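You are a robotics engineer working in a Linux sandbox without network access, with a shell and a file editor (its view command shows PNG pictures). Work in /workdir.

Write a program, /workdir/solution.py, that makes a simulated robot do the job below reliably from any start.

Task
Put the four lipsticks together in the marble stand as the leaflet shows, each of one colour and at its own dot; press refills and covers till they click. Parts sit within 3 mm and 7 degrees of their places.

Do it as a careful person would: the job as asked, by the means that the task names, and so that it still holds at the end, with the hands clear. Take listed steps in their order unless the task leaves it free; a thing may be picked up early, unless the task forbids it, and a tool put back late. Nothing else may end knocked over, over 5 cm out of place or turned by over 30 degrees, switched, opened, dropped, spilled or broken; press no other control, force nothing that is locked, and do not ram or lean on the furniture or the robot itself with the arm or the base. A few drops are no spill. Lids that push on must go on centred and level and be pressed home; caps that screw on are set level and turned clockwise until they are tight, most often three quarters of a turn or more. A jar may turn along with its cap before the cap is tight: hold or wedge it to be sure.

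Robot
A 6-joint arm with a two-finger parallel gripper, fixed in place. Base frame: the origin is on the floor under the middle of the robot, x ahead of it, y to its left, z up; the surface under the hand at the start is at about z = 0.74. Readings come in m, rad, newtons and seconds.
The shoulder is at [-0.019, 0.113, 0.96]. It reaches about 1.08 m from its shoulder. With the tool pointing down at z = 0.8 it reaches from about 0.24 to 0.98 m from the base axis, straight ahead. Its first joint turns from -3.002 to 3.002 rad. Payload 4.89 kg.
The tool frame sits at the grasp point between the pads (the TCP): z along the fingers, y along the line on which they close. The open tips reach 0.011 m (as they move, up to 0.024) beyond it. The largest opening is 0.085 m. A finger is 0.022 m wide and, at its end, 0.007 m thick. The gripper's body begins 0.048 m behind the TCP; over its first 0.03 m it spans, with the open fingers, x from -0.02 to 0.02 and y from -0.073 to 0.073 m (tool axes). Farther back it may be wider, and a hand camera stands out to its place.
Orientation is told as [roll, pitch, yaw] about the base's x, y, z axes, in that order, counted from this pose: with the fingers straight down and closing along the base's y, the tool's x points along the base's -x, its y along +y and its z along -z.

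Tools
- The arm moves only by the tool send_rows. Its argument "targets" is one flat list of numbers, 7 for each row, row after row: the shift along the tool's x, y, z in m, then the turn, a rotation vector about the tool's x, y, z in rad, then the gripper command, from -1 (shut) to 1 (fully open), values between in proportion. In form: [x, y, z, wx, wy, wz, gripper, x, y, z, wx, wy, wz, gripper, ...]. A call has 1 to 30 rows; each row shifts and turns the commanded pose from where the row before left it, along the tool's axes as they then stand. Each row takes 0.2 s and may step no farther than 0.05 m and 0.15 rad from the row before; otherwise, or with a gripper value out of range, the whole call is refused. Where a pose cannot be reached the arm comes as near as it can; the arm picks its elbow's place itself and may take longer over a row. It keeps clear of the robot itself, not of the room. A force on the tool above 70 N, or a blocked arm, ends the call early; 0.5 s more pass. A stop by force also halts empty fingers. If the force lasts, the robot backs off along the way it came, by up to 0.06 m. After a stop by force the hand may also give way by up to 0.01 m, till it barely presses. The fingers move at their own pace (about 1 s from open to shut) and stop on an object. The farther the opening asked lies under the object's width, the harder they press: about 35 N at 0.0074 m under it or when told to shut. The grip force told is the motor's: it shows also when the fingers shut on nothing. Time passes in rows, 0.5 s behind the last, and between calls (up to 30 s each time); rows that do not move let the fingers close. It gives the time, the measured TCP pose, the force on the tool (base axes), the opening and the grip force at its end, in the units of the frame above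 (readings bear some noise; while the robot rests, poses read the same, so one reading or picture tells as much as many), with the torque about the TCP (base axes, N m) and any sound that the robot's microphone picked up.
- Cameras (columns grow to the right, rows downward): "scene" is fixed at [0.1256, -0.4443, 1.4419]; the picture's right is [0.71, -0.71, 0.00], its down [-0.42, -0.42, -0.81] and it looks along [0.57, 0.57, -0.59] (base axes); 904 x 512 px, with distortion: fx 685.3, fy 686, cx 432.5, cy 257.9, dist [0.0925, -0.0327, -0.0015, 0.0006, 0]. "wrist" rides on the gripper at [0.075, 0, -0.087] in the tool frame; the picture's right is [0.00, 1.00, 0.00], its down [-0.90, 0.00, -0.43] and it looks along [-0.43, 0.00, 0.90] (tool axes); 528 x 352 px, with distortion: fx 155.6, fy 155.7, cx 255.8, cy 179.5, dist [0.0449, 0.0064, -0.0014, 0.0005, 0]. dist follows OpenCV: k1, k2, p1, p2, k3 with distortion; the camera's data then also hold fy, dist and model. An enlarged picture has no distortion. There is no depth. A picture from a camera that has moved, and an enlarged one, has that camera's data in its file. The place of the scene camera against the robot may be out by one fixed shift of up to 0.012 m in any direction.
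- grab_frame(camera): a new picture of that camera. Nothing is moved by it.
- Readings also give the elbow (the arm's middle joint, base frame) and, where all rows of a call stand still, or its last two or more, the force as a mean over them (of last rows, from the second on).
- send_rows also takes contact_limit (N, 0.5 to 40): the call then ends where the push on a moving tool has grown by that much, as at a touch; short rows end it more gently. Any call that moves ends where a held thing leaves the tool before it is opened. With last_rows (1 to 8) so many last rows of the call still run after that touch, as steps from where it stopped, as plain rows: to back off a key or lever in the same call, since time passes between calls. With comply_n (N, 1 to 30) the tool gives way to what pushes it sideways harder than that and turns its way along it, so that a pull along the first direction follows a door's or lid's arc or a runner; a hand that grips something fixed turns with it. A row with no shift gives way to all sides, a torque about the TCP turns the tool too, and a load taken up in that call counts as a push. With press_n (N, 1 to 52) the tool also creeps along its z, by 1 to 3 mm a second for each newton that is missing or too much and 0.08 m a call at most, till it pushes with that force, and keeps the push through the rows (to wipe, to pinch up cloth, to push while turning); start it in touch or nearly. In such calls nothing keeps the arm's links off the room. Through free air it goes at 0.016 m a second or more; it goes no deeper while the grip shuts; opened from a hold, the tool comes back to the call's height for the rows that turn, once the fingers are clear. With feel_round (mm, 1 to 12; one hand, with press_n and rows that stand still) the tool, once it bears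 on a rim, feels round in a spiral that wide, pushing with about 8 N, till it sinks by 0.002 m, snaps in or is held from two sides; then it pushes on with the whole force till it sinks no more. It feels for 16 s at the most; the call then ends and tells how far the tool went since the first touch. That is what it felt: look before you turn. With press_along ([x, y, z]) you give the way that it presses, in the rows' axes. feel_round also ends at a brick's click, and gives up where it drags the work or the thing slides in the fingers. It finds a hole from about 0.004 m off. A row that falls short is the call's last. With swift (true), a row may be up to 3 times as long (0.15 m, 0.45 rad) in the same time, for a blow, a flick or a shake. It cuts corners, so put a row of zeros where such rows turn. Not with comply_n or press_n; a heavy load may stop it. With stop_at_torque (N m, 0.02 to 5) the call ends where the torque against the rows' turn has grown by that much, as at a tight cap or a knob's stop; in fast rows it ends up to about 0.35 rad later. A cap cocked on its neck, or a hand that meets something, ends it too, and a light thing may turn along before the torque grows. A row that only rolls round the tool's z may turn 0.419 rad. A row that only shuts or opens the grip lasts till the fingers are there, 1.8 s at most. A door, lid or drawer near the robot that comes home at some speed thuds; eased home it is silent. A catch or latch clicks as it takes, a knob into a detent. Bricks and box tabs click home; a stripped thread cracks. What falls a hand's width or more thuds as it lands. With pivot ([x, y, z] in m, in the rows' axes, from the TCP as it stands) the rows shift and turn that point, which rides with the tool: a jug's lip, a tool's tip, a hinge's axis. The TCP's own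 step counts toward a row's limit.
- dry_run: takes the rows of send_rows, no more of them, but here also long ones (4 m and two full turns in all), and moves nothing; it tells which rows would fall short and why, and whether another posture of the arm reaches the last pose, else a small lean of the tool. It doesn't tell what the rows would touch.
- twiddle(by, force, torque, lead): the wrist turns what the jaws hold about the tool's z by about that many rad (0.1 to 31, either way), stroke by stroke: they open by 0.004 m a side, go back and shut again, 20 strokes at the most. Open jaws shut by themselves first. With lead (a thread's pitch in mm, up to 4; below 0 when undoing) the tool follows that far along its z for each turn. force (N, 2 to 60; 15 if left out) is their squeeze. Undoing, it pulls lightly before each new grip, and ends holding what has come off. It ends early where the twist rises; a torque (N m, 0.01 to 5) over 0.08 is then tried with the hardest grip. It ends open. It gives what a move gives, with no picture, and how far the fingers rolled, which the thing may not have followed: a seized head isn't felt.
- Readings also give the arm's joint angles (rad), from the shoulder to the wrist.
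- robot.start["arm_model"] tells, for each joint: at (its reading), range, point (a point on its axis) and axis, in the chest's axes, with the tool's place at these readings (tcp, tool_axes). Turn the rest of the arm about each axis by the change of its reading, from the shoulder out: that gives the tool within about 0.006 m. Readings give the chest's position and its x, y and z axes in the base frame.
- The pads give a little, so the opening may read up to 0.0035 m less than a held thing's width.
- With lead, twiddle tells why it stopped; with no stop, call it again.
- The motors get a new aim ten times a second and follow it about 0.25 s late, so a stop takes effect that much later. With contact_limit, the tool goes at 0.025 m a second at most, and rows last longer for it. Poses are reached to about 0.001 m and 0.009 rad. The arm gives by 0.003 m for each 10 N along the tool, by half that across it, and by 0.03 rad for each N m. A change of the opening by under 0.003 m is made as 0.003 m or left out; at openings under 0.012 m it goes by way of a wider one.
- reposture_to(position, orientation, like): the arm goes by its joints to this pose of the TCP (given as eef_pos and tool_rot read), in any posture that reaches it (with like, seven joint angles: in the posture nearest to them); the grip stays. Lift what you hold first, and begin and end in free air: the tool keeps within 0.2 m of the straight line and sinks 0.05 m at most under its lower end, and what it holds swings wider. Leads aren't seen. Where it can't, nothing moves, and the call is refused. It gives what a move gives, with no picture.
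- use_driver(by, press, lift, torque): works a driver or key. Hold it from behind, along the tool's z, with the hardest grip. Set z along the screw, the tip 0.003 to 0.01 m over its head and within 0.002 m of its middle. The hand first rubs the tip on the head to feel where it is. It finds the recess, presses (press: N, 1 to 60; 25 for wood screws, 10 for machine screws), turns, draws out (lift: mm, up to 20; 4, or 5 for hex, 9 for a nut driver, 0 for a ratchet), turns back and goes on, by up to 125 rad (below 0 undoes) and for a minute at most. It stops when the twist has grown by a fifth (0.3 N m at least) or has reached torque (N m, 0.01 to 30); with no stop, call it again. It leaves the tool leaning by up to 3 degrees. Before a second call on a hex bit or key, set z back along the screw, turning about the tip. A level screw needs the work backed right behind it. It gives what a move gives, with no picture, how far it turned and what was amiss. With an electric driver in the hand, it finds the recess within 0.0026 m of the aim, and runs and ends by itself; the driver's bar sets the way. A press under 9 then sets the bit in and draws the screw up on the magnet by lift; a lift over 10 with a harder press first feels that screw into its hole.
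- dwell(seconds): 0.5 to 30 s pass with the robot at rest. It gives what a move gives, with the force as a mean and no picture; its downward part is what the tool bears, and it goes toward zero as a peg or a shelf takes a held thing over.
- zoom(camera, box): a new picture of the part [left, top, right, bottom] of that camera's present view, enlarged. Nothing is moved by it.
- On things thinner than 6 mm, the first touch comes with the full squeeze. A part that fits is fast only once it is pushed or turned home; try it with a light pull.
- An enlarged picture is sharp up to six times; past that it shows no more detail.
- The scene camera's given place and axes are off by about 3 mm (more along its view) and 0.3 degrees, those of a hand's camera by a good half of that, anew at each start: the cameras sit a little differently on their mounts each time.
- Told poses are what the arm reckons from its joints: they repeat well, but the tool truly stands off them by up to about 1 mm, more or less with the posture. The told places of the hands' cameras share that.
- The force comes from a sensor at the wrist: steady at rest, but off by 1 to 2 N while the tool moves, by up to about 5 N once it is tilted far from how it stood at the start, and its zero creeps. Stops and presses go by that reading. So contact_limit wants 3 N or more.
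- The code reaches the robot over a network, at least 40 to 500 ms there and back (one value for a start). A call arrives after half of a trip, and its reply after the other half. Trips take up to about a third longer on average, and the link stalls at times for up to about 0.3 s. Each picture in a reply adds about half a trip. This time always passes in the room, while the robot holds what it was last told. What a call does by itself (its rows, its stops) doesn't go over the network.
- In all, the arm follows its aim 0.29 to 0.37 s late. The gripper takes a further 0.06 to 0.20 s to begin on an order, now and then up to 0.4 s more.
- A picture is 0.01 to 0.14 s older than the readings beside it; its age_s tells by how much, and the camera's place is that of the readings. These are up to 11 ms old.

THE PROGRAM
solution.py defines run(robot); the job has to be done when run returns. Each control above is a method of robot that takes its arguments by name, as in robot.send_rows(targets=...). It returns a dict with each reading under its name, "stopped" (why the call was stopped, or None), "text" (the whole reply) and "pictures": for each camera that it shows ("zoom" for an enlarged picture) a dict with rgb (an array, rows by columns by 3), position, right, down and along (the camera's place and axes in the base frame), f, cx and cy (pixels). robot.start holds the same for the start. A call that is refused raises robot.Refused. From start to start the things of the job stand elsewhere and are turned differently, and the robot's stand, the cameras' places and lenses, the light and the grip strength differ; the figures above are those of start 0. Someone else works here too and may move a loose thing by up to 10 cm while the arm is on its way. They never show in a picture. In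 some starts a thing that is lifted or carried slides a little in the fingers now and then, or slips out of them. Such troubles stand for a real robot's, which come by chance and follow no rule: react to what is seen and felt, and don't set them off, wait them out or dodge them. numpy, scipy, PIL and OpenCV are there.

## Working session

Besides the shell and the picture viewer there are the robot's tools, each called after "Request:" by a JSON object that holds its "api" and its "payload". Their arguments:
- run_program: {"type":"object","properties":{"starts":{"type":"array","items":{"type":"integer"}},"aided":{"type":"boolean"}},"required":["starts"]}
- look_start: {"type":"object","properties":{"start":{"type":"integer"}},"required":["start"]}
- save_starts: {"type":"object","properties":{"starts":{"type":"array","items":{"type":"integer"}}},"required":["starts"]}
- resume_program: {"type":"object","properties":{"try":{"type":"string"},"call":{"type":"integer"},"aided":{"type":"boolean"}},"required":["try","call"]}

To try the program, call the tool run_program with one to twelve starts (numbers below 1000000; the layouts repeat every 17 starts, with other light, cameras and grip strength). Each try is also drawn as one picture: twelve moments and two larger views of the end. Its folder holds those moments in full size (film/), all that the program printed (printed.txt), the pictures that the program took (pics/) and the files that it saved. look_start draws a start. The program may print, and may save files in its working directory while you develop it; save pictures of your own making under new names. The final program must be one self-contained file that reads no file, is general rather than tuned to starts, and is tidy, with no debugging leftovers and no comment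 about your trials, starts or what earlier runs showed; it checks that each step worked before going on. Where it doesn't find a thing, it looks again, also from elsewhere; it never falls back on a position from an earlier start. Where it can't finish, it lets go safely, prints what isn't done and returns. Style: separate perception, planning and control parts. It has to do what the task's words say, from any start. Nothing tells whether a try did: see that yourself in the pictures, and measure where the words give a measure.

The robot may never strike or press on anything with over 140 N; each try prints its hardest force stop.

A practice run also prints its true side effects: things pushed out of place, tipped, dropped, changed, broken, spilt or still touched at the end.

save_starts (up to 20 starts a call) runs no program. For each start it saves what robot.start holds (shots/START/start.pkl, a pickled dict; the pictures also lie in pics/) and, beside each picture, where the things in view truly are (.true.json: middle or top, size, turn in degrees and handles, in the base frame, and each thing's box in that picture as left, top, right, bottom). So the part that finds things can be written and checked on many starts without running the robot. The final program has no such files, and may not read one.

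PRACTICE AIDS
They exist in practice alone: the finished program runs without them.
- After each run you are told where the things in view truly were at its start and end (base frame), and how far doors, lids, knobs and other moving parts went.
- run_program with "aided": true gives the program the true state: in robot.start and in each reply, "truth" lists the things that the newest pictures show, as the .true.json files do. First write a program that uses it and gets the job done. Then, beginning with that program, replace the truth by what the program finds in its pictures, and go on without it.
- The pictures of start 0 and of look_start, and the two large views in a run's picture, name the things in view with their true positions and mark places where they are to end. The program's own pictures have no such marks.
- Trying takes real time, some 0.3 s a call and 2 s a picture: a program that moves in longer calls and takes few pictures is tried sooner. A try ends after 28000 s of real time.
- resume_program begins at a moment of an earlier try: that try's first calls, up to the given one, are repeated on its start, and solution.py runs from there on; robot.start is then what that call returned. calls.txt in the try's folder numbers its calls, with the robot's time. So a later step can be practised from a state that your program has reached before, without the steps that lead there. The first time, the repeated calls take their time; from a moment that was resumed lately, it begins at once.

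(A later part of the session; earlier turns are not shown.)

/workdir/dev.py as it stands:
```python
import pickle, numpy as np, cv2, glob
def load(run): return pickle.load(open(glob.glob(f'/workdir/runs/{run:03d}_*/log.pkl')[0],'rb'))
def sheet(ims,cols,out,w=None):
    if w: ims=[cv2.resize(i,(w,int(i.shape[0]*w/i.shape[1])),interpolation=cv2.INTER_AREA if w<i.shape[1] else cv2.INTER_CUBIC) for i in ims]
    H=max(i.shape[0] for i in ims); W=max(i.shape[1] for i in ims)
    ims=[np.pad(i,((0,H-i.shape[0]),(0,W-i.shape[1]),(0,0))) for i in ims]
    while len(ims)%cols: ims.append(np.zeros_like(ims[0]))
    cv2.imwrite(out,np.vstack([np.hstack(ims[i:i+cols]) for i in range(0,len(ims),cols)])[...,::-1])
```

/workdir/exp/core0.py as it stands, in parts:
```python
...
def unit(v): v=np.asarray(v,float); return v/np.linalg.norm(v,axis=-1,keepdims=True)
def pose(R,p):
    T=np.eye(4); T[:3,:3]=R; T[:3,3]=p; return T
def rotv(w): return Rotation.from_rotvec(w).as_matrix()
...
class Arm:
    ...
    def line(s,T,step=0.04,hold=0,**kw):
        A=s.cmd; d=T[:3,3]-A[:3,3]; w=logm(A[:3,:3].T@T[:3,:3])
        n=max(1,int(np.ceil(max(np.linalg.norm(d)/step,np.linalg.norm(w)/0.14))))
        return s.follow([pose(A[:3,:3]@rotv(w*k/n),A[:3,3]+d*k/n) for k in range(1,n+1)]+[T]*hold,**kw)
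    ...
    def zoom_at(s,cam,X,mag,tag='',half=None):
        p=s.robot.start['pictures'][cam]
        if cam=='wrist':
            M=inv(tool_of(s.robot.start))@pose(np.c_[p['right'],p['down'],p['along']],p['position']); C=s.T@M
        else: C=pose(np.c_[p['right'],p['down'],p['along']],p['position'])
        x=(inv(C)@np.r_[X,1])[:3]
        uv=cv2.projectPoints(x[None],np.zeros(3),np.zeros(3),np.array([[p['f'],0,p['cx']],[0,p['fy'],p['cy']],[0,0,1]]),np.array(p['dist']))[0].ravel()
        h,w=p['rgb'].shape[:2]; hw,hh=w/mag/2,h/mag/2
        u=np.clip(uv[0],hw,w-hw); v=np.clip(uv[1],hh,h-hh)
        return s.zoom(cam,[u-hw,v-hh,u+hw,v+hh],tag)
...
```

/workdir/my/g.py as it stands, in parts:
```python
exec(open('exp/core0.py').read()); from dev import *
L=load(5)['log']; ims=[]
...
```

View /workdir/my/a.png

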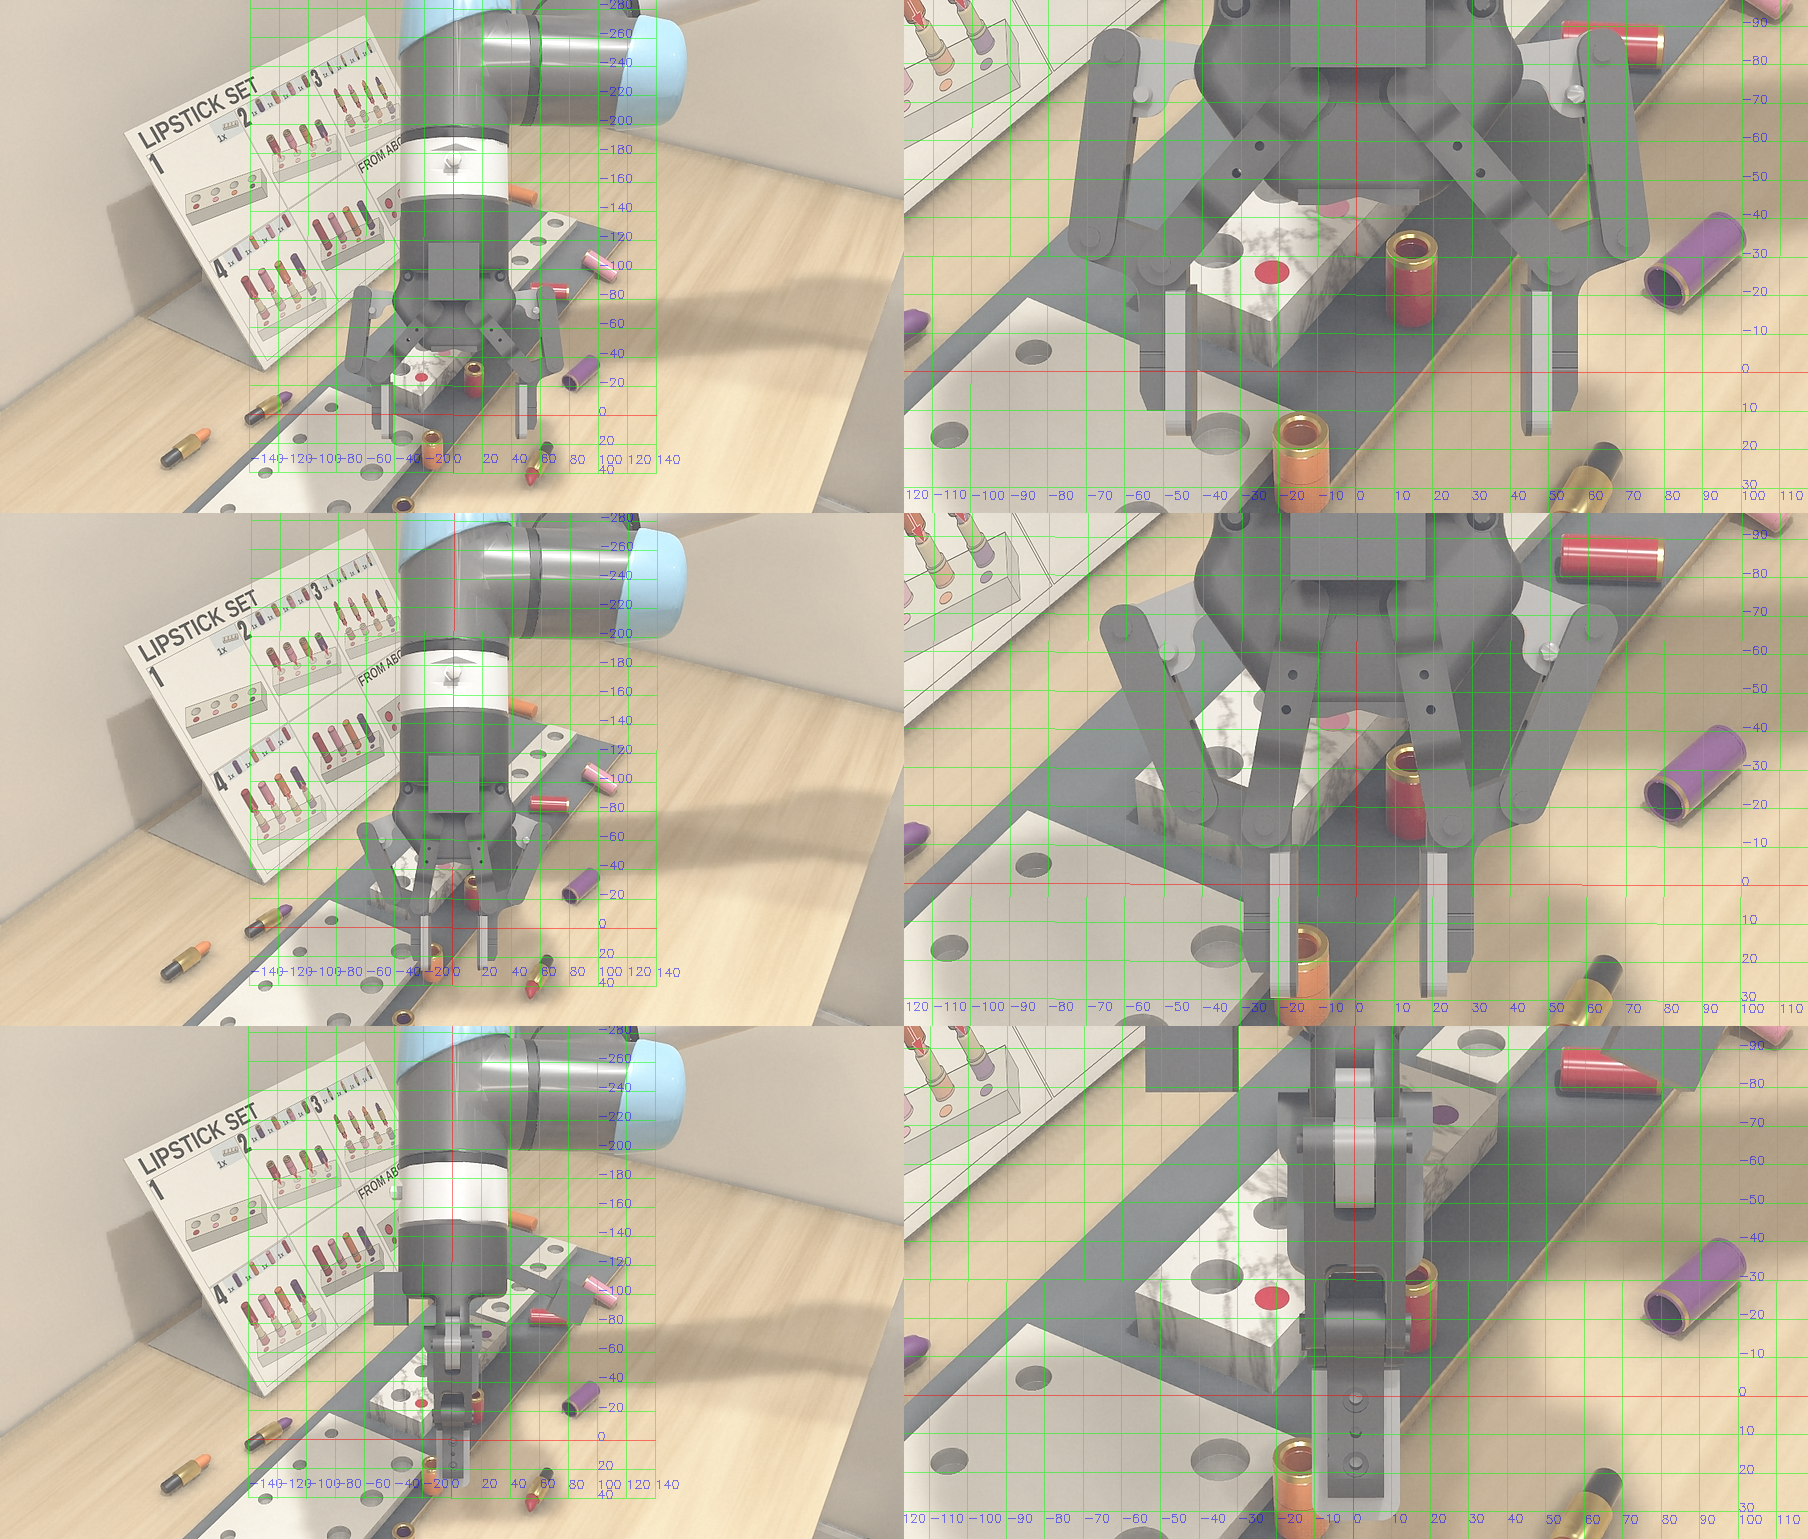

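```bash
cd /workdir; ./py -c "
from dev import *
L=load(5)['log']
sheet([p['rgb'] for p in L[8:] if p['cam']=='wrist'],4,'my/a.png',w=480)
L=load(4)['log']
sheet([p['rgb'] for p in L if p['tag'] in('stand','tray','bar')][:14:1]+[p['rgb'] for p in L if p['tag'] in('trayw','barw')][::6],4,'my/b.png',w=440)
"
```

```text
(no output)
```

View /workdir/my/a.png

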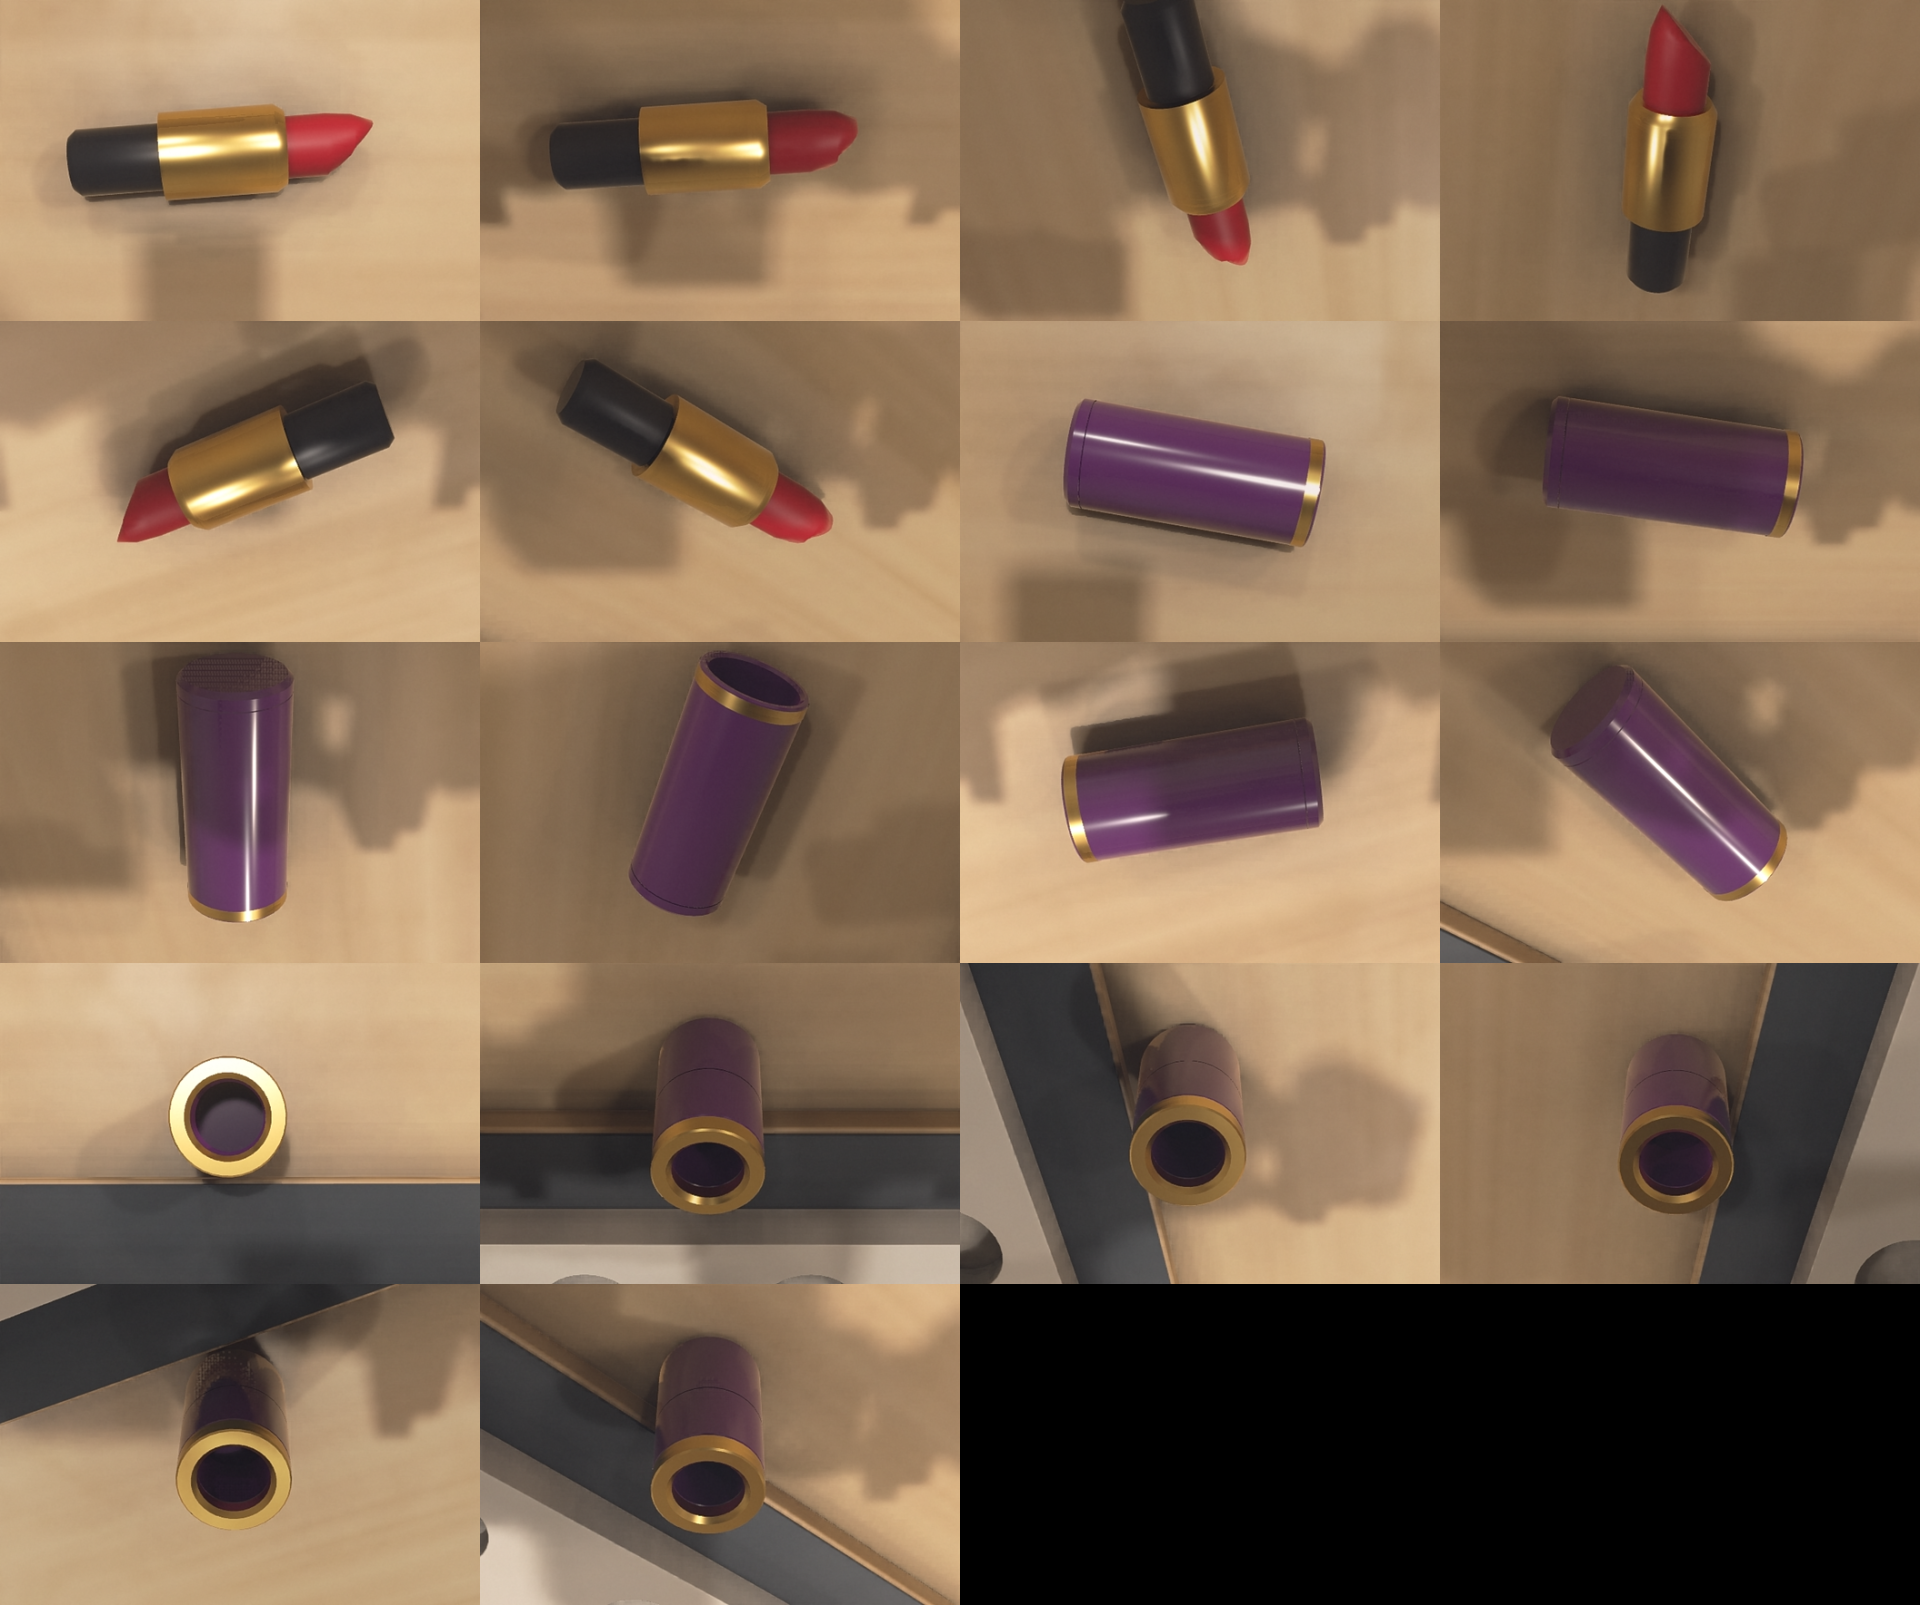

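View /workdir/my/b.png

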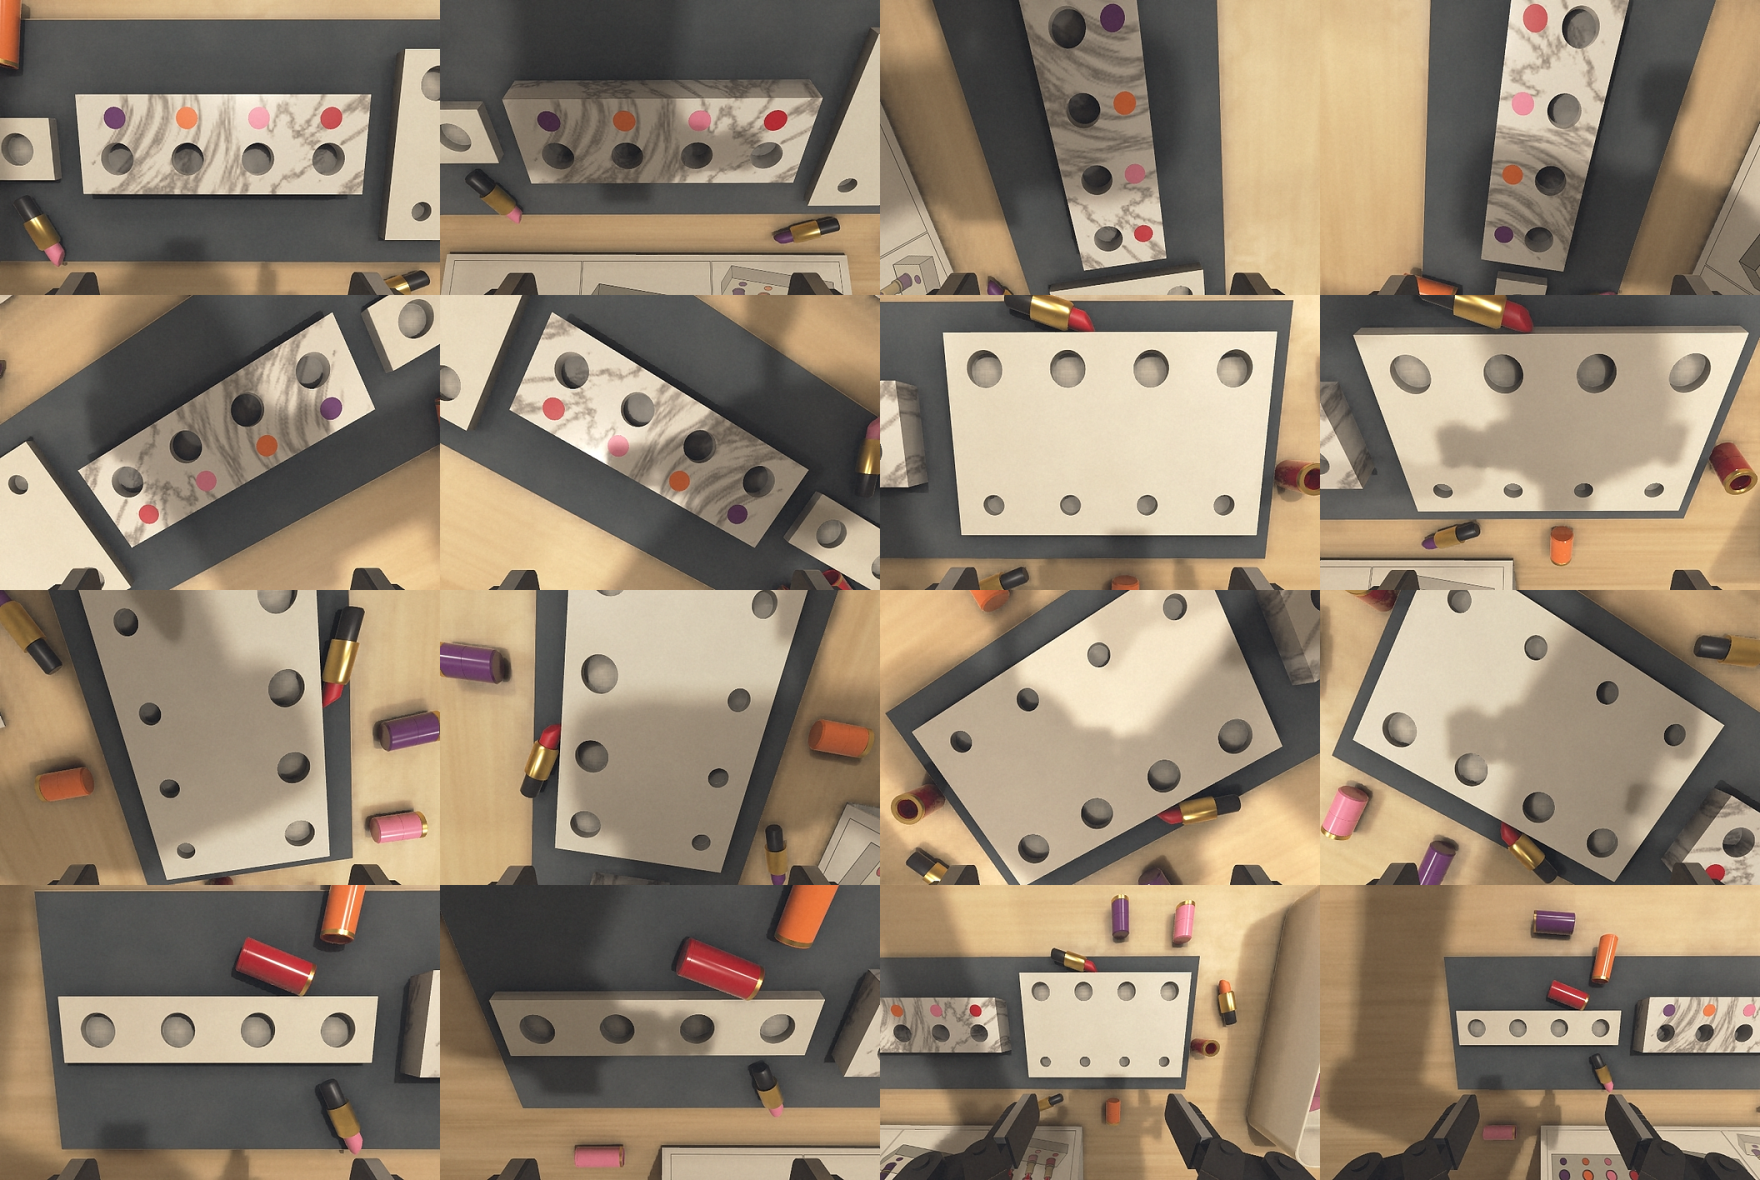

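```bash
cd /workdir; cat > my/meas.py <<'EOF'
exec(open('exp/core0.py').read()); from dev import *
from scipy.optimize import least_squares
from scipy.ndimage import map_coordinates, gaussian_filter1d
def campose(p):
    R=np.c_[p['right'],p['down'],p['along']]; u,_,vt=np.linalg.svd(R); return pose(u@vt,p['position'])
def twist(x): return pose(rotv(x[3:6]),x[:3])
def proj(p,C,X,k=(0,0,0)):
    x=(X-C[:3,3])@C[:3,:3]; return p['f']*(1+k[0])*x[:,:2]/x[:,2:]+[p['cx']+k[1],p['cy']+k[2]]
def edges(p,uv,n,reach,pol=0):
    img=p.setdefault('flt',p['rgb'].astype(np.float32))
    s=np.arange(-reach-2,reach+2.01,0.5); t=n[:,::-1]*[1,-1]; acc=0
    for d in (-1,0,1):
        q=(uv+d*t)[:,None]+s[None,:,None]*n[:,None]
        acc=acc+cv2.remap(img,q[...,0].astype(np.float32),q[...,1].astype(np.float32),cv2.INTER_CUBIC,borderMode=cv2.BORDER_REPLICATE)/3
    g=gaussian_filter1d(acc,1.4,axis=1,order=1)*2; m=np.linalg.norm(g,axis=2)
    if pol: m=m*(np.sign(g.sum(2))==pol)
    sc=m*np.exp(-.5*(s/reach)**2); pk=np.zeros_like(m,bool); pk[:,1:-1]=(m[:,1:-1]>=m[:,:-2])&(m[:,1:-1]>m[:,2:]); sc=sc*pk*(abs(s)<=reach)
    i=np.clip(sc.argmax(1),1,len(s)-2); r=np.arange(len(uv)); a,b,c=m[r,i-1],m[r,i],m[r,i+1]
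    off=s[i]+0.5*0.5*(a-c)/np.minimum(a-2*b+c,-1e-6)
    h,w=img.shape[:2]; ok=(sc.max(1)>6)&(uv[:,0]>4)&(uv[:,0]<w-5)&(uv[:,1]>4)&(uv[:,1]<h-5)
    return uv+off[:,None]*n,ok
if __name__=='__main__':
    L=[p for p in load(4)['log'] if p['tag'] in('stand','tray','bar')]
    B=np.array([0.725,0.065,0])
    names='bx by yaw zs hx hp hr dx dr sx0 sx1 sy zt cx cp cy0 cr rx rr tx0 tx1 ty0 ty1 vx vy0 vp vr ux0 ux1 uy0 uy1 sy0 zb bw bl'.split()
    x0=dict(bx=725,by=65,yaw=0,zs=774,hx=6,hp=48,hr=11,dx=-20,dr=7,sx0=-36,sx1=30,sy=97,zt=760,cx=-45,cp=54,cy0=148,cr=11.5,rx=45,rr=7,tx0=-67,tx1=67,ty0=124,ty1=334,vx=0,vy0=-140,vp=54,vr=11.5,ux0=-22,ux1=22,uy0=-330,uy1=-115,sy0=0,zb=748,bw=90,bl=350)
    ang=np.linspace(0,2*np.pi,36,endpoint=False); ring=np.c_[np.cos(ang),np.sin(ang),0*ang]; tang=np.c_[-np.sin(ang),np.cos(ang),0*ang]
    def model(x):
        d=dict(zip(names,x)); P=[];T=[]
        def circ(a,b,z,r): P.append([a,b,z]+r*ring); T.append(tang)
        def rect(a0,a1,b0,b1,z):
            c=np.array([[a0,b0,z],[a1,b0,z],[a1,b1,z],[a0,b1,z]])
            for i in range(4): e=c[(i+1)%4]-c[i]; P.append(c[i]+np.linspace(.1,.9,12)[:,None]*e); T.append(np.tile(unit(e),(12,1)))
        for k in range(4):
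            circ(d['hx'],d['sy0']+(k-1.5)*d['hp'],d['zs'],d['hr']); circ(d['dx'],d['sy0']+(k-1.5)*d['hp'],d['zs'],d['dr'])
            circ(d['cx'],d['cy0']+k*d['cp'],d['zt'],d['cr']); circ(d['rx'],d['cy0']+k*d['cp'],d['zt'],d['rr']); circ(d['vx'],d['vy0']-k*d['vp'],d['zt'],d['vr'])
        rect(d['sx0'],d['sx1'],d['sy0']-d['sy'],d['sy0']+d['sy'],d['zs']); rect(d['tx0'],d['tx1'],d['ty0'],d['ty1'],d['zt']); rect(d['ux0'],d['ux1'],d['uy0'],d['uy1'],d['zt']); rect(-d['bw'],d['bw'],-d['bl'],d['bl'],d['zb'])
        R=rotv([0,0,d['yaw']/1e3]); return (np.vstack(P)@R.T+[d['bx'],d['by'],0])/1e3,np.vstack(T)@R.T
    n0=len(names); x=np.r_[[x0[k] for k in names],np.zeros(9)]
    for it,reach in enumerate((14,10,8,6,4,3,2,2)):
        P,T=model(x[:n0]); obs=[]
        for p in L:
            C=campose(p)@twist(x[n0:]/1e3); k=x[-3:]*[1e-3,1,1]; front=(P-C[:3,3])@C[:3,2]>0.05
            uv=proj(p,C,P,k); t=unit(proj(p,C,P+1e-4*T,k)-uv); n=t[:,::-1]*[1,-1]
            e,ok=edges(p,np.clip(uv,-50,1000),n,reach); ok&=front; obs.append((e[ok],n[ok],ok))
        def res(x):
            P,_=model(x[:n0]); return np.concatenate([((proj(p,campose(p)@twist(x[n0:]/1e3),P[ok],x[-3:]*[1e-3,1,1])-e)*n).sum(1) for p,(e,n,ok) in zip(L,obs)]+[x[n0:]*([.1]*6+[.1 if it>3 else 100]*3)])
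        s=least_squares(res,x,loss='cauchy',f_scale=reach/4,max_nfev=8); x=s.x
        print(reach,np.median(abs(s.fun)),len(s.fun))
    print({k:round(float(v),2) for k,v in zip(names,x)},x[n0:])
    P,_=model(x[:n0]); ims=[]
    for p,(e,n,ok) in zip(L,obs):
        C=campose(p)@twist(x[n0:]/1e3); uv=proj(p,C,P[ok],x[-3:]*[1e-3,1,1]); r=((uv-e)*n).sum(1)
        sh=least_squares(lambda d:r-n@d,[0,0],loss='cauchy',f_scale=.3); print(p['tag'],np.median(abs(r)).round(2),sh.x,np.median(abs(sh.fun)).round(2))
        im=cv2.resize(p['rgb'],None,fx=1.5,fy=1.5)
        for q in uv: cv2.circle(im,tuple(((q+.5)*1.5-.5).round().astype(int)),1,(0,255,0),-1)
        ims.append(im)
    sheet([ims[i] for i in (0,6,12,4)],2,'my/a.png')
EOF
./py my/meas.py
```

```text
14 0.4520520774888603 5917
10 0.23076673416315963 5957
8 0.15048631970443588 5939
6 0.13944464075971924 5884
4 0.13485993565526838 5872
3 0.13230383570206156 5873
2 0.12912306511064062 5871
2 0.12818909905360534 5871
{'bx': 725.59, 'by': 70.55, 'yaw': -0.15, 'zs': 773.56, 'hx': 5.98, 'hp': 48.0, 'hr': 11.0, 'dx': -21.0, 'dr': 7.2, 'sx0': -36.03, 'sx1': 30.04, 'sy': 97.02, 'zt': 759.32, 'cx': -45.08, 'cp': 53.99, 'cy0': 142.54, 'cr': 11.5, 'rx': 44.91, 'rr': 7.31, 'tx0': -67.05, 'tx1': 66.9, 'ty0': 117.59, 'ty1': 329.42, 'vx': -0.12, 'vy0': -153.35, 'vp': 53.98, 'vr': 11.55, 'ux0': -22.07, 'ux1': 21.82, 'uy0': -340.21, 'uy1': -128.48, 'sy0': -5.42, 'zb': 747.6, 'bw': 88.79, 'bl': 354.1} [-0.8663 -0.4972  3.4936 -0.2716 -4.8816  1.832  -1.3498 -0.7751 -0.8783]
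stand 0.2 [ 0.2611 -0.1498] 0.07
stand 0.18 [-0.2772 -0.1138] 0.11
stand 0.19 [ 0.2721 -0.0916] 0.08
stand 0.14 [0.1434 0.1376] 0.07
stand 0.09 [ 0.0282 -0.1086] 0.08
stand 0.11 [-0.0423 -0.1298] 0.07
tray 0.08 [ 0.1065 -0.0117] 0.06
tray 0.35 [-0.5673 -0.1779] 0.14
tray 0.11 [-0.0994  0.117 ] 0.06
tray 0.17 [0.2593 0.0909] 0.09
tray 0.06 [ 0.0448 -0.0255] 0.06
tray 0.21 [-0.3036  0.0797] 0.08
bar 0.09 [-0.0372  0.0913] 0.06
bar 0.12 [-0.0755  0.0265] 0.1
bar 0.24 [-0.1499  0.3448] 0.06
bar 0.06 [0.0164 0.1098] 0.05
bar 0.15 [-0.0308  0.1922] 0.08
bar 0.09 [0.0225 0.0894] 0.07
```

View /workdir/my/a.png

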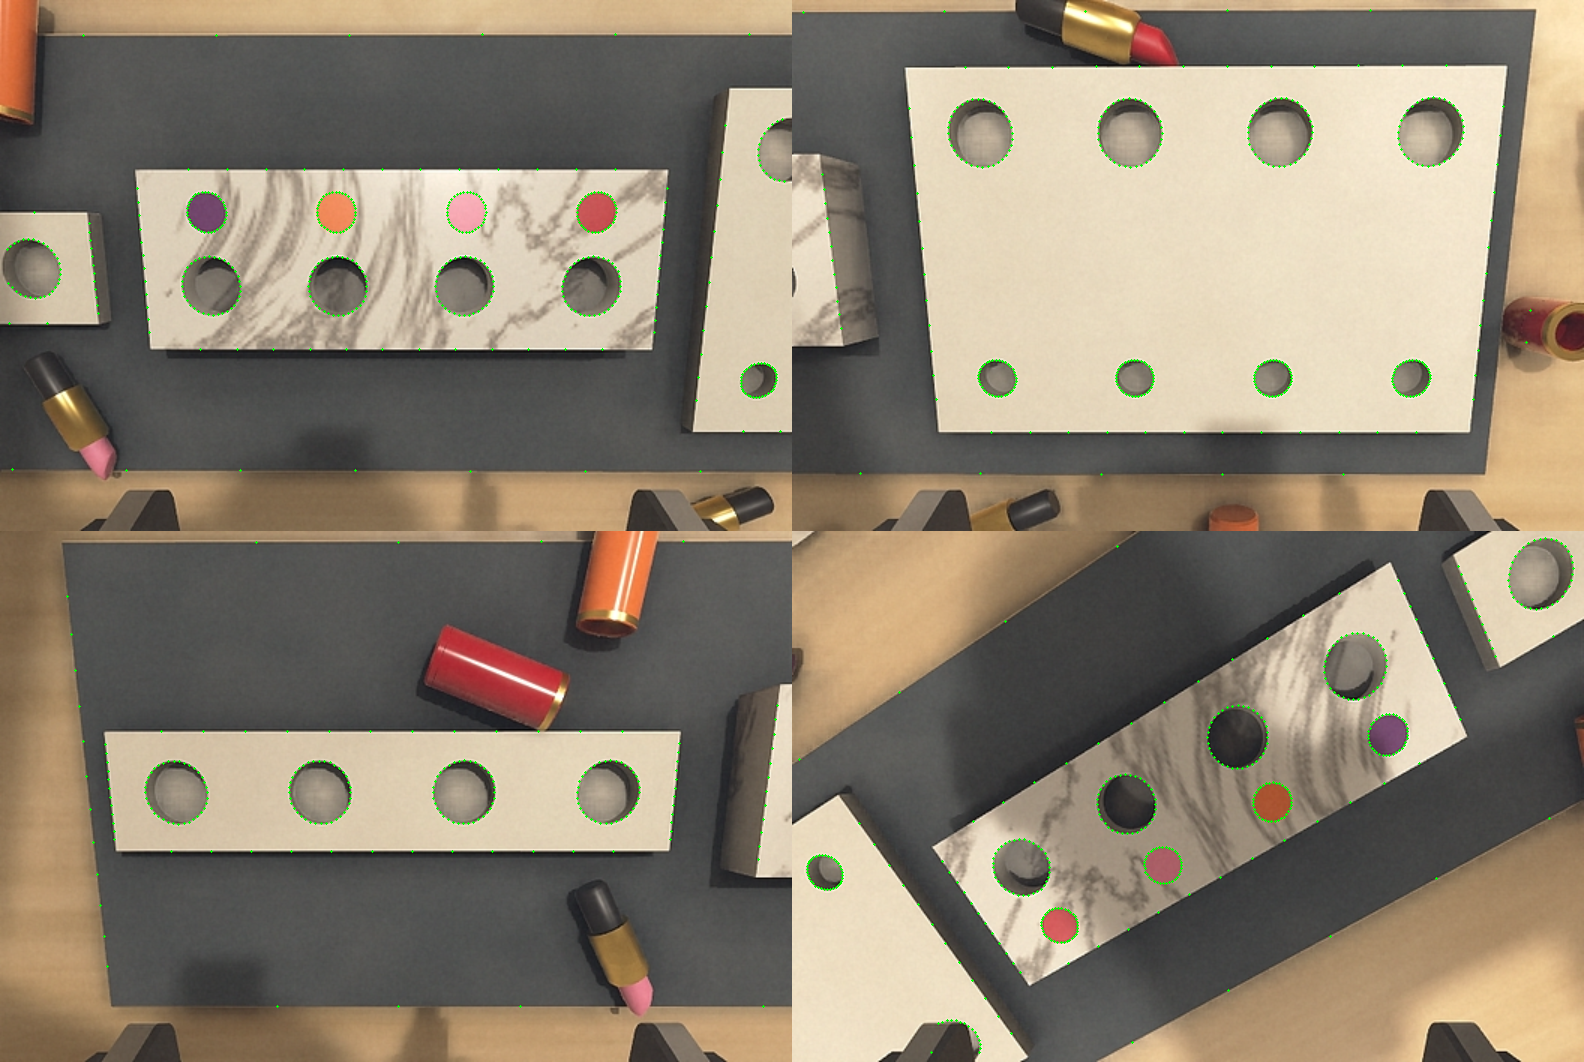

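```bash
cd /workdir; cat > my/meas2.py <<'EOF'
from my.meas import *
L=[p for p in load(5)['log'][8:] if p['cam']=='wrist']
D0=dict(r_stem=6.5,r_sl=8.3,z_sl0=18,z_sl1=42,r_sl1=7.3,r_bul=5.8,r_st0=5.5, r_cov=10.4,z_ring=3,z_top=48,r_top=9.6,r_in=8.7, r_case=10.4,r_ring=10.6,z_cring=33,r_bore=7.4,r_c0=9.5)
names=list(D0)
def shape(k,d):
    if k=='refill': return [(1.5,17,d['r_stem']),(19,40,d['r_sl']),(43,48,d['r_bul'])],[(0,d['r_st0'],'b'),(d['z_sl0'],d['r_sl'],'b'),(d['z_sl1'],d['r_sl1'],'t')],[(0,18,6.3),(18,41,8.1),(41,56,5.5)]
    if k=='cover': return [(4,45,d['r_cov'])],[(0,d['r_cov'],'b'),(d['z_ring'],d['r_cov'],'s'),(d['z_top'],d['r_top'],'t'),(0,d['r_in'],'B')],[(0,47,10.2)]
    return [(2,32,d['r_case'])],[(36,d['r_ring'],'t'),(36,d['r_bore'],'T'),(d['z_cring'],d['r_ring'],'s'),(1,d['r_case'],'s')],[(1,36,10.2)]
def contour(k,d,o,a,cam):
    lines,circs,solid=shape(k,d); e=cam*1e3-o; zc=e@a; rad=e-zc*a; rho=np.linalg.norm(rad); u=rad/rho; v=np.cross(a,u); P=[];T=[];V=[]
    for z0,z1,r in lines:
        c=min(r/rho,1); s=np.sqrt(1-c*c)
        for sg in (1,-1): z=np.linspace(z0,z1,16); P.append(o+z[:,None]*a+r*(c*u+sg*s*v)); T.append(np.tile(a,(16,1))); V.append(np.full(16,rho>3*r))
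    an=np.linspace(-np.pi,np.pi,40,endpoint=False)
    for z,r,m in circs:
        P.append(o+z*a+r*(np.cos(an)[:,None]*u+np.sin(an)[:,None]*v)); T.append(-np.sin(an)[:,None]*u+np.cos(an)[:,None]*v)
        fr=rho*np.cos(an)>r+15; V.append({'b':fr|(zc<z-10),'t':fr|(zc>z+10),'s':fr,'T':(an*0==0)&(zc>z+10),'B':(an*0==0)&(zc<z-10)}[m])
    P=np.vstack(P);V=np.concatenate(V)
    Q=P[:,None]+unit(cam*1e3-P)[:,None]*np.arange(1,50,.7)[None,:,None]-o; z=Q@a; r=np.sqrt(np.maximum((Q**2).sum(-1)-z*z,0))
    for z0,z1,rr in solid: V&=~((z>z0+.3)&(z<z1-.3)&(r<rr)).any(1)
    return P/1e3,np.vstack(T),V
def sph(y,p): return np.array([np.cos(y)*np.cos(p),np.sin(y)*np.cos(p),np.sin(p)])
def axis(k,x): return unit([x[3]/1e3,x[4]/1e3,1]) if k=='case' else sph(x[3]/1e3,x[4]/1e3)
ini={'refill':[548-2.1,466-30,749,np.radians(94)*1e3,0],'cover':[567+4,316+23.6,751,np.radians(-100)*1e3,0],'case':[622,597,740,0,0]}
ini['refill'][0]=548+2.1
ks=list(ini); x=np.r_[np.concatenate([ini[k] for k in ks]),np.zeros(6),[D0[k] for k in names]]; xi=x.copy()
def cont(p,x):
    i=ks.index(p['tag']); y=x[5*i:5*i+5]; C=campose(p)@twist(x[15:21]/1e3); return C,*contour(p['tag'],dict(zip(names,x[21:])),y[:3],axis(p['tag'],y),C[:3,3])
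K=(0,-.5,-.5)
for it,reach in enumerate((25,20,14,10,8,6,4,3,2,2)):
    obs=[]
    for p in L:
        C,P,T,V=cont(p,x); uv=proj(p,C,P,K); t=unit(proj(p,C,P+1e-4*T,K)-uv); n=t[:,::-1]*[1,-1]; e,ok=edges(p,uv,n,reach); ok&=V; obs.append((e[ok],n[ok],ok))
    def res(x):
        out=[]
        for p,(e,n,ok) in zip(L,obs): C,P,_,_=cont(p,x); out.append(((proj(p,C,P[ok],K)-e)*n).sum(1))
        return np.concatenate(out+[x[15:21]*.2,(x[21:]-xi[21:])*(100 if it<5 else .5)])
    s=least_squares(res,x,loss='cauchy',f_scale=reach/4,max_nfev=4); x=s.x; print(reach,np.median(abs(s.fun)))
print(x[:21],{k:round(float(v),2) for k,v in zip(names,x[21:])})
ims=[]
for p in L:
    i=ks.index(p['tag']); y=x[5*i:5*i+5]; C=campose(p)@twist(x[15:21]/1e3); a=axis(p['tag'],y); e=C[:3,3]*1e3-y[:3]; v=unit(np.cross(a,e))
    zz,rr=np.meshgrid(np.arange(-4,62,1/14),np.arange(-13,13,1/14)); uv=proj(p,C,(y[:3]+zz.reshape(-1,1)*a+rr.reshape(-1,1)*v)/1e3,K).reshape(*zz.shape,2).astype(np.float32)
    im=cv2.remap(p['rgb'],uv[...,0],uv[...,1],cv2.INTER_CUBIC); g=im.copy()
    for z in range(0,62,2): cv2.line(g,((z+4)*14,0),((z+4)*14,400),(0,255,0) if z%10 else (0,0,255))
    for r in range(-12,13,2): cv2.line(g,(0,(r+13)*14),(1000,(r+13)*14),(0,255,0) if r%10 else (0,0,255))
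    ims.append(cv2.addWeighted(im,.7,g,.3,0))
sheet([ims[i] for i in (0,4,6,10,13,17)],2,'my/a.png')
EOF
./py my/meas2.py
```

```text
25 9.91546463221312
20 8.946999799460166
14 5.719140638058554
10 4.990575384814291
8 4.473647566512224
6 3.1503663435578413
4 2.272588126361372
3 1.838146165013327
2 1.0743558481335622
2 1.0743558481335622
[  549.3495   435.342    745.0662  1639.7141    -1.3516   570.3919   341.1      748.1964 -1745.9677     1.5945   621.9506   597.583    739.0644     0.6123
     1.1082     0.0543     0.2197    -2.274     -3.6592     7.9218     4.7817] {'r_stem': 6.55, 'r_sl': 8.28, 'z_sl0': 18.01, 'z_sl1': 42.02, 'r_sl1': 7.31, 'r_bul': 5.84, 'r_st0': 5.53, 'r_cov': 10.33, 'z_ring': 2.95, 'z_top': 48.0, 'r_top': 9.61, 'r_in': 8.71, 'r_case': 10.36, 'r_ring': 10.49, 'z_cring': 33.03, 'r_bore': 7.45, 'r_c0': 9.5}
```

View /workdir/my/a.png

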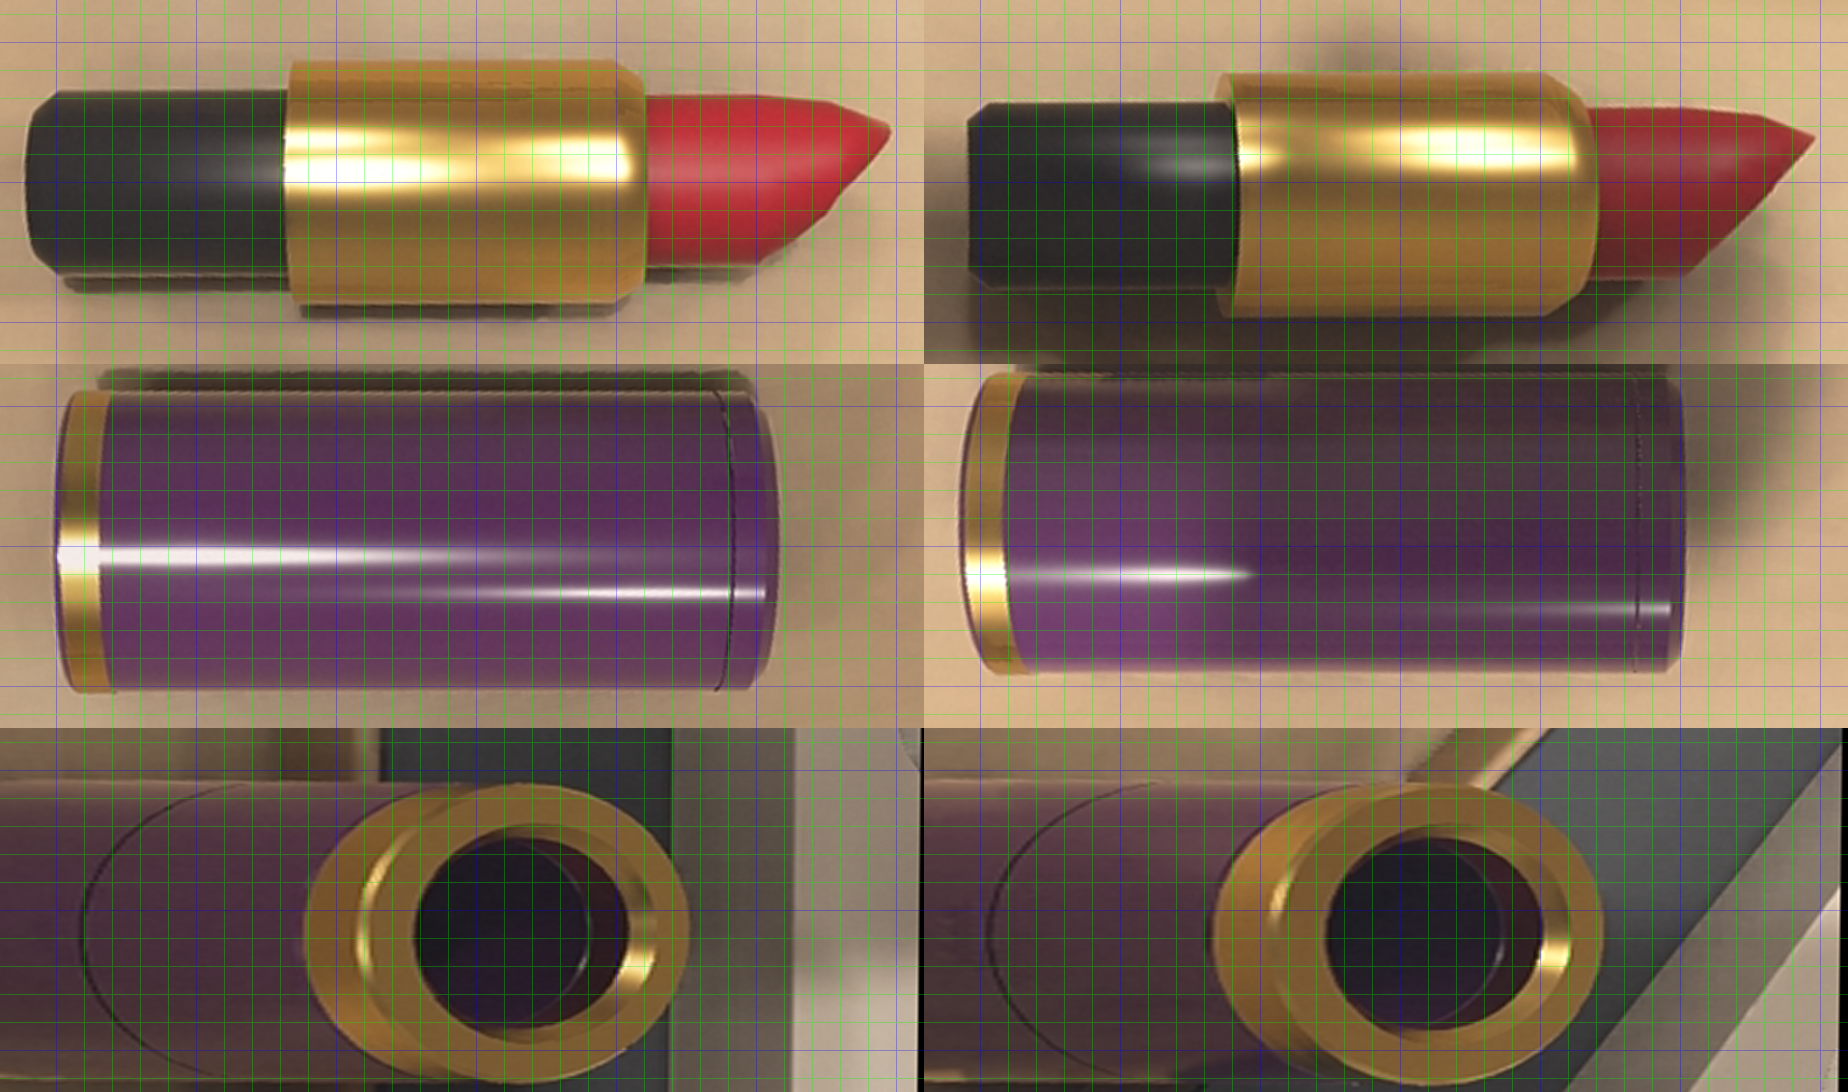

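```bash
cd /workdir; python3 - <<'EOF'
s=open('my/meas2.py').read()
s=s.replace("s=least_squares(res,x,loss='cauchy',f_scale=reach/4,max_nfev=4); x=s.x; print(reach,np.median(abs(s.fun)))",
"""r=res(x); J=np.stack([(res(x+.01*e)-r)/.01 for e in np.eye(len(x))],1); d=0*x
    for _ in range(8):
        w=1/(1+((r+J@d)/(reach/4))**2); w[-len(names)-6:]=1; d=-np.linalg.solve(J.T@(J*w[:,None])+1e-6*np.eye(len(x)),J.T@(w*r))
    x=x+d; print(reach,np.median(abs(r+J@d)))""").replace("(25,20,14,10,8,6,4,3,2,2)","(25,20,14,10,8,8,6,6,4,4,3,2,2)")
s=s.replace("r_cov=10.4","r_cov=10.4,r_cov0=10.,z_cov0=.4,r_cring=10.6,r_bore0=6.8,z_bore0=35,z_bev=35.5,r_bev=10.,z_ch=39.5,z_sc=1.3")
s=s.replace("[(0,d['r_cov'],'b'),(d['z_ring'],d['r_cov'],'s')","[(0,d['r_cov0'],'b'),(d['z_ring'],d['r_cring'],'s')")
s=s.replace("[(36,d['r_ring'],'t'),(36,d['r_bore'],'T')","[(d['z_bev'],d['r_ring'],'t'),(36,d['r_bore'],'T')").replace("(19,40,","(19,39,")
open('my/meas2.py','w').write(s)
EOF
./py my/meas2.py
```

```text
25 2.005606746060889
20 1.2248982294157187
14 0.9845107331124567
10 0.8865783853155522
8 0.8223619847301747
8 0.610672992344576
6 0.5614390917248201
6 0.5400664717138685
4 0.4686645344686917
4 0.4501596230039838
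3 0.40796342763112875
2 0.339091498950686
2 0.3278618589568266
[  550.5658   433.9445   747.1011  1644.8052    -1.1441   571.4531   339.6699   749.2341 -1744.7514    -2.2361   622.6335   596.176    738.0112     0.9135
     1.2741     2.3669     2.5291    -5.0447     0.298     -4.2533     1.4339] {'r_stem': 6.68, 'r_sl': 8.74, 'z_sl0': 18.4, 'z_sl1': 43.27, 'r_sl1': 7.51, 'r_bul': 6.19, 'r_st0': 5.5, 'r_cov': 10.76, 'r_cov0': 10.94, 'z_cov0': 0.4, 'r_cring': 10.98, 'r_bore0': 6.8, 'z_bore0': 35.0, 'z_bev': 37.16, 'r_bev': 10.0, 'z_ch': 39.5, 'z_sc': 1.3, 'z_ring': 2.62, 'z_top': 48.92, 'r_top': 9.79, 'r_in': 8.72, 'r_case': 10.82, 'r_ring': 10.56, 'z_cring': 32.67, 'r_bore': 6.94, 'r_c0': 9.5}
```

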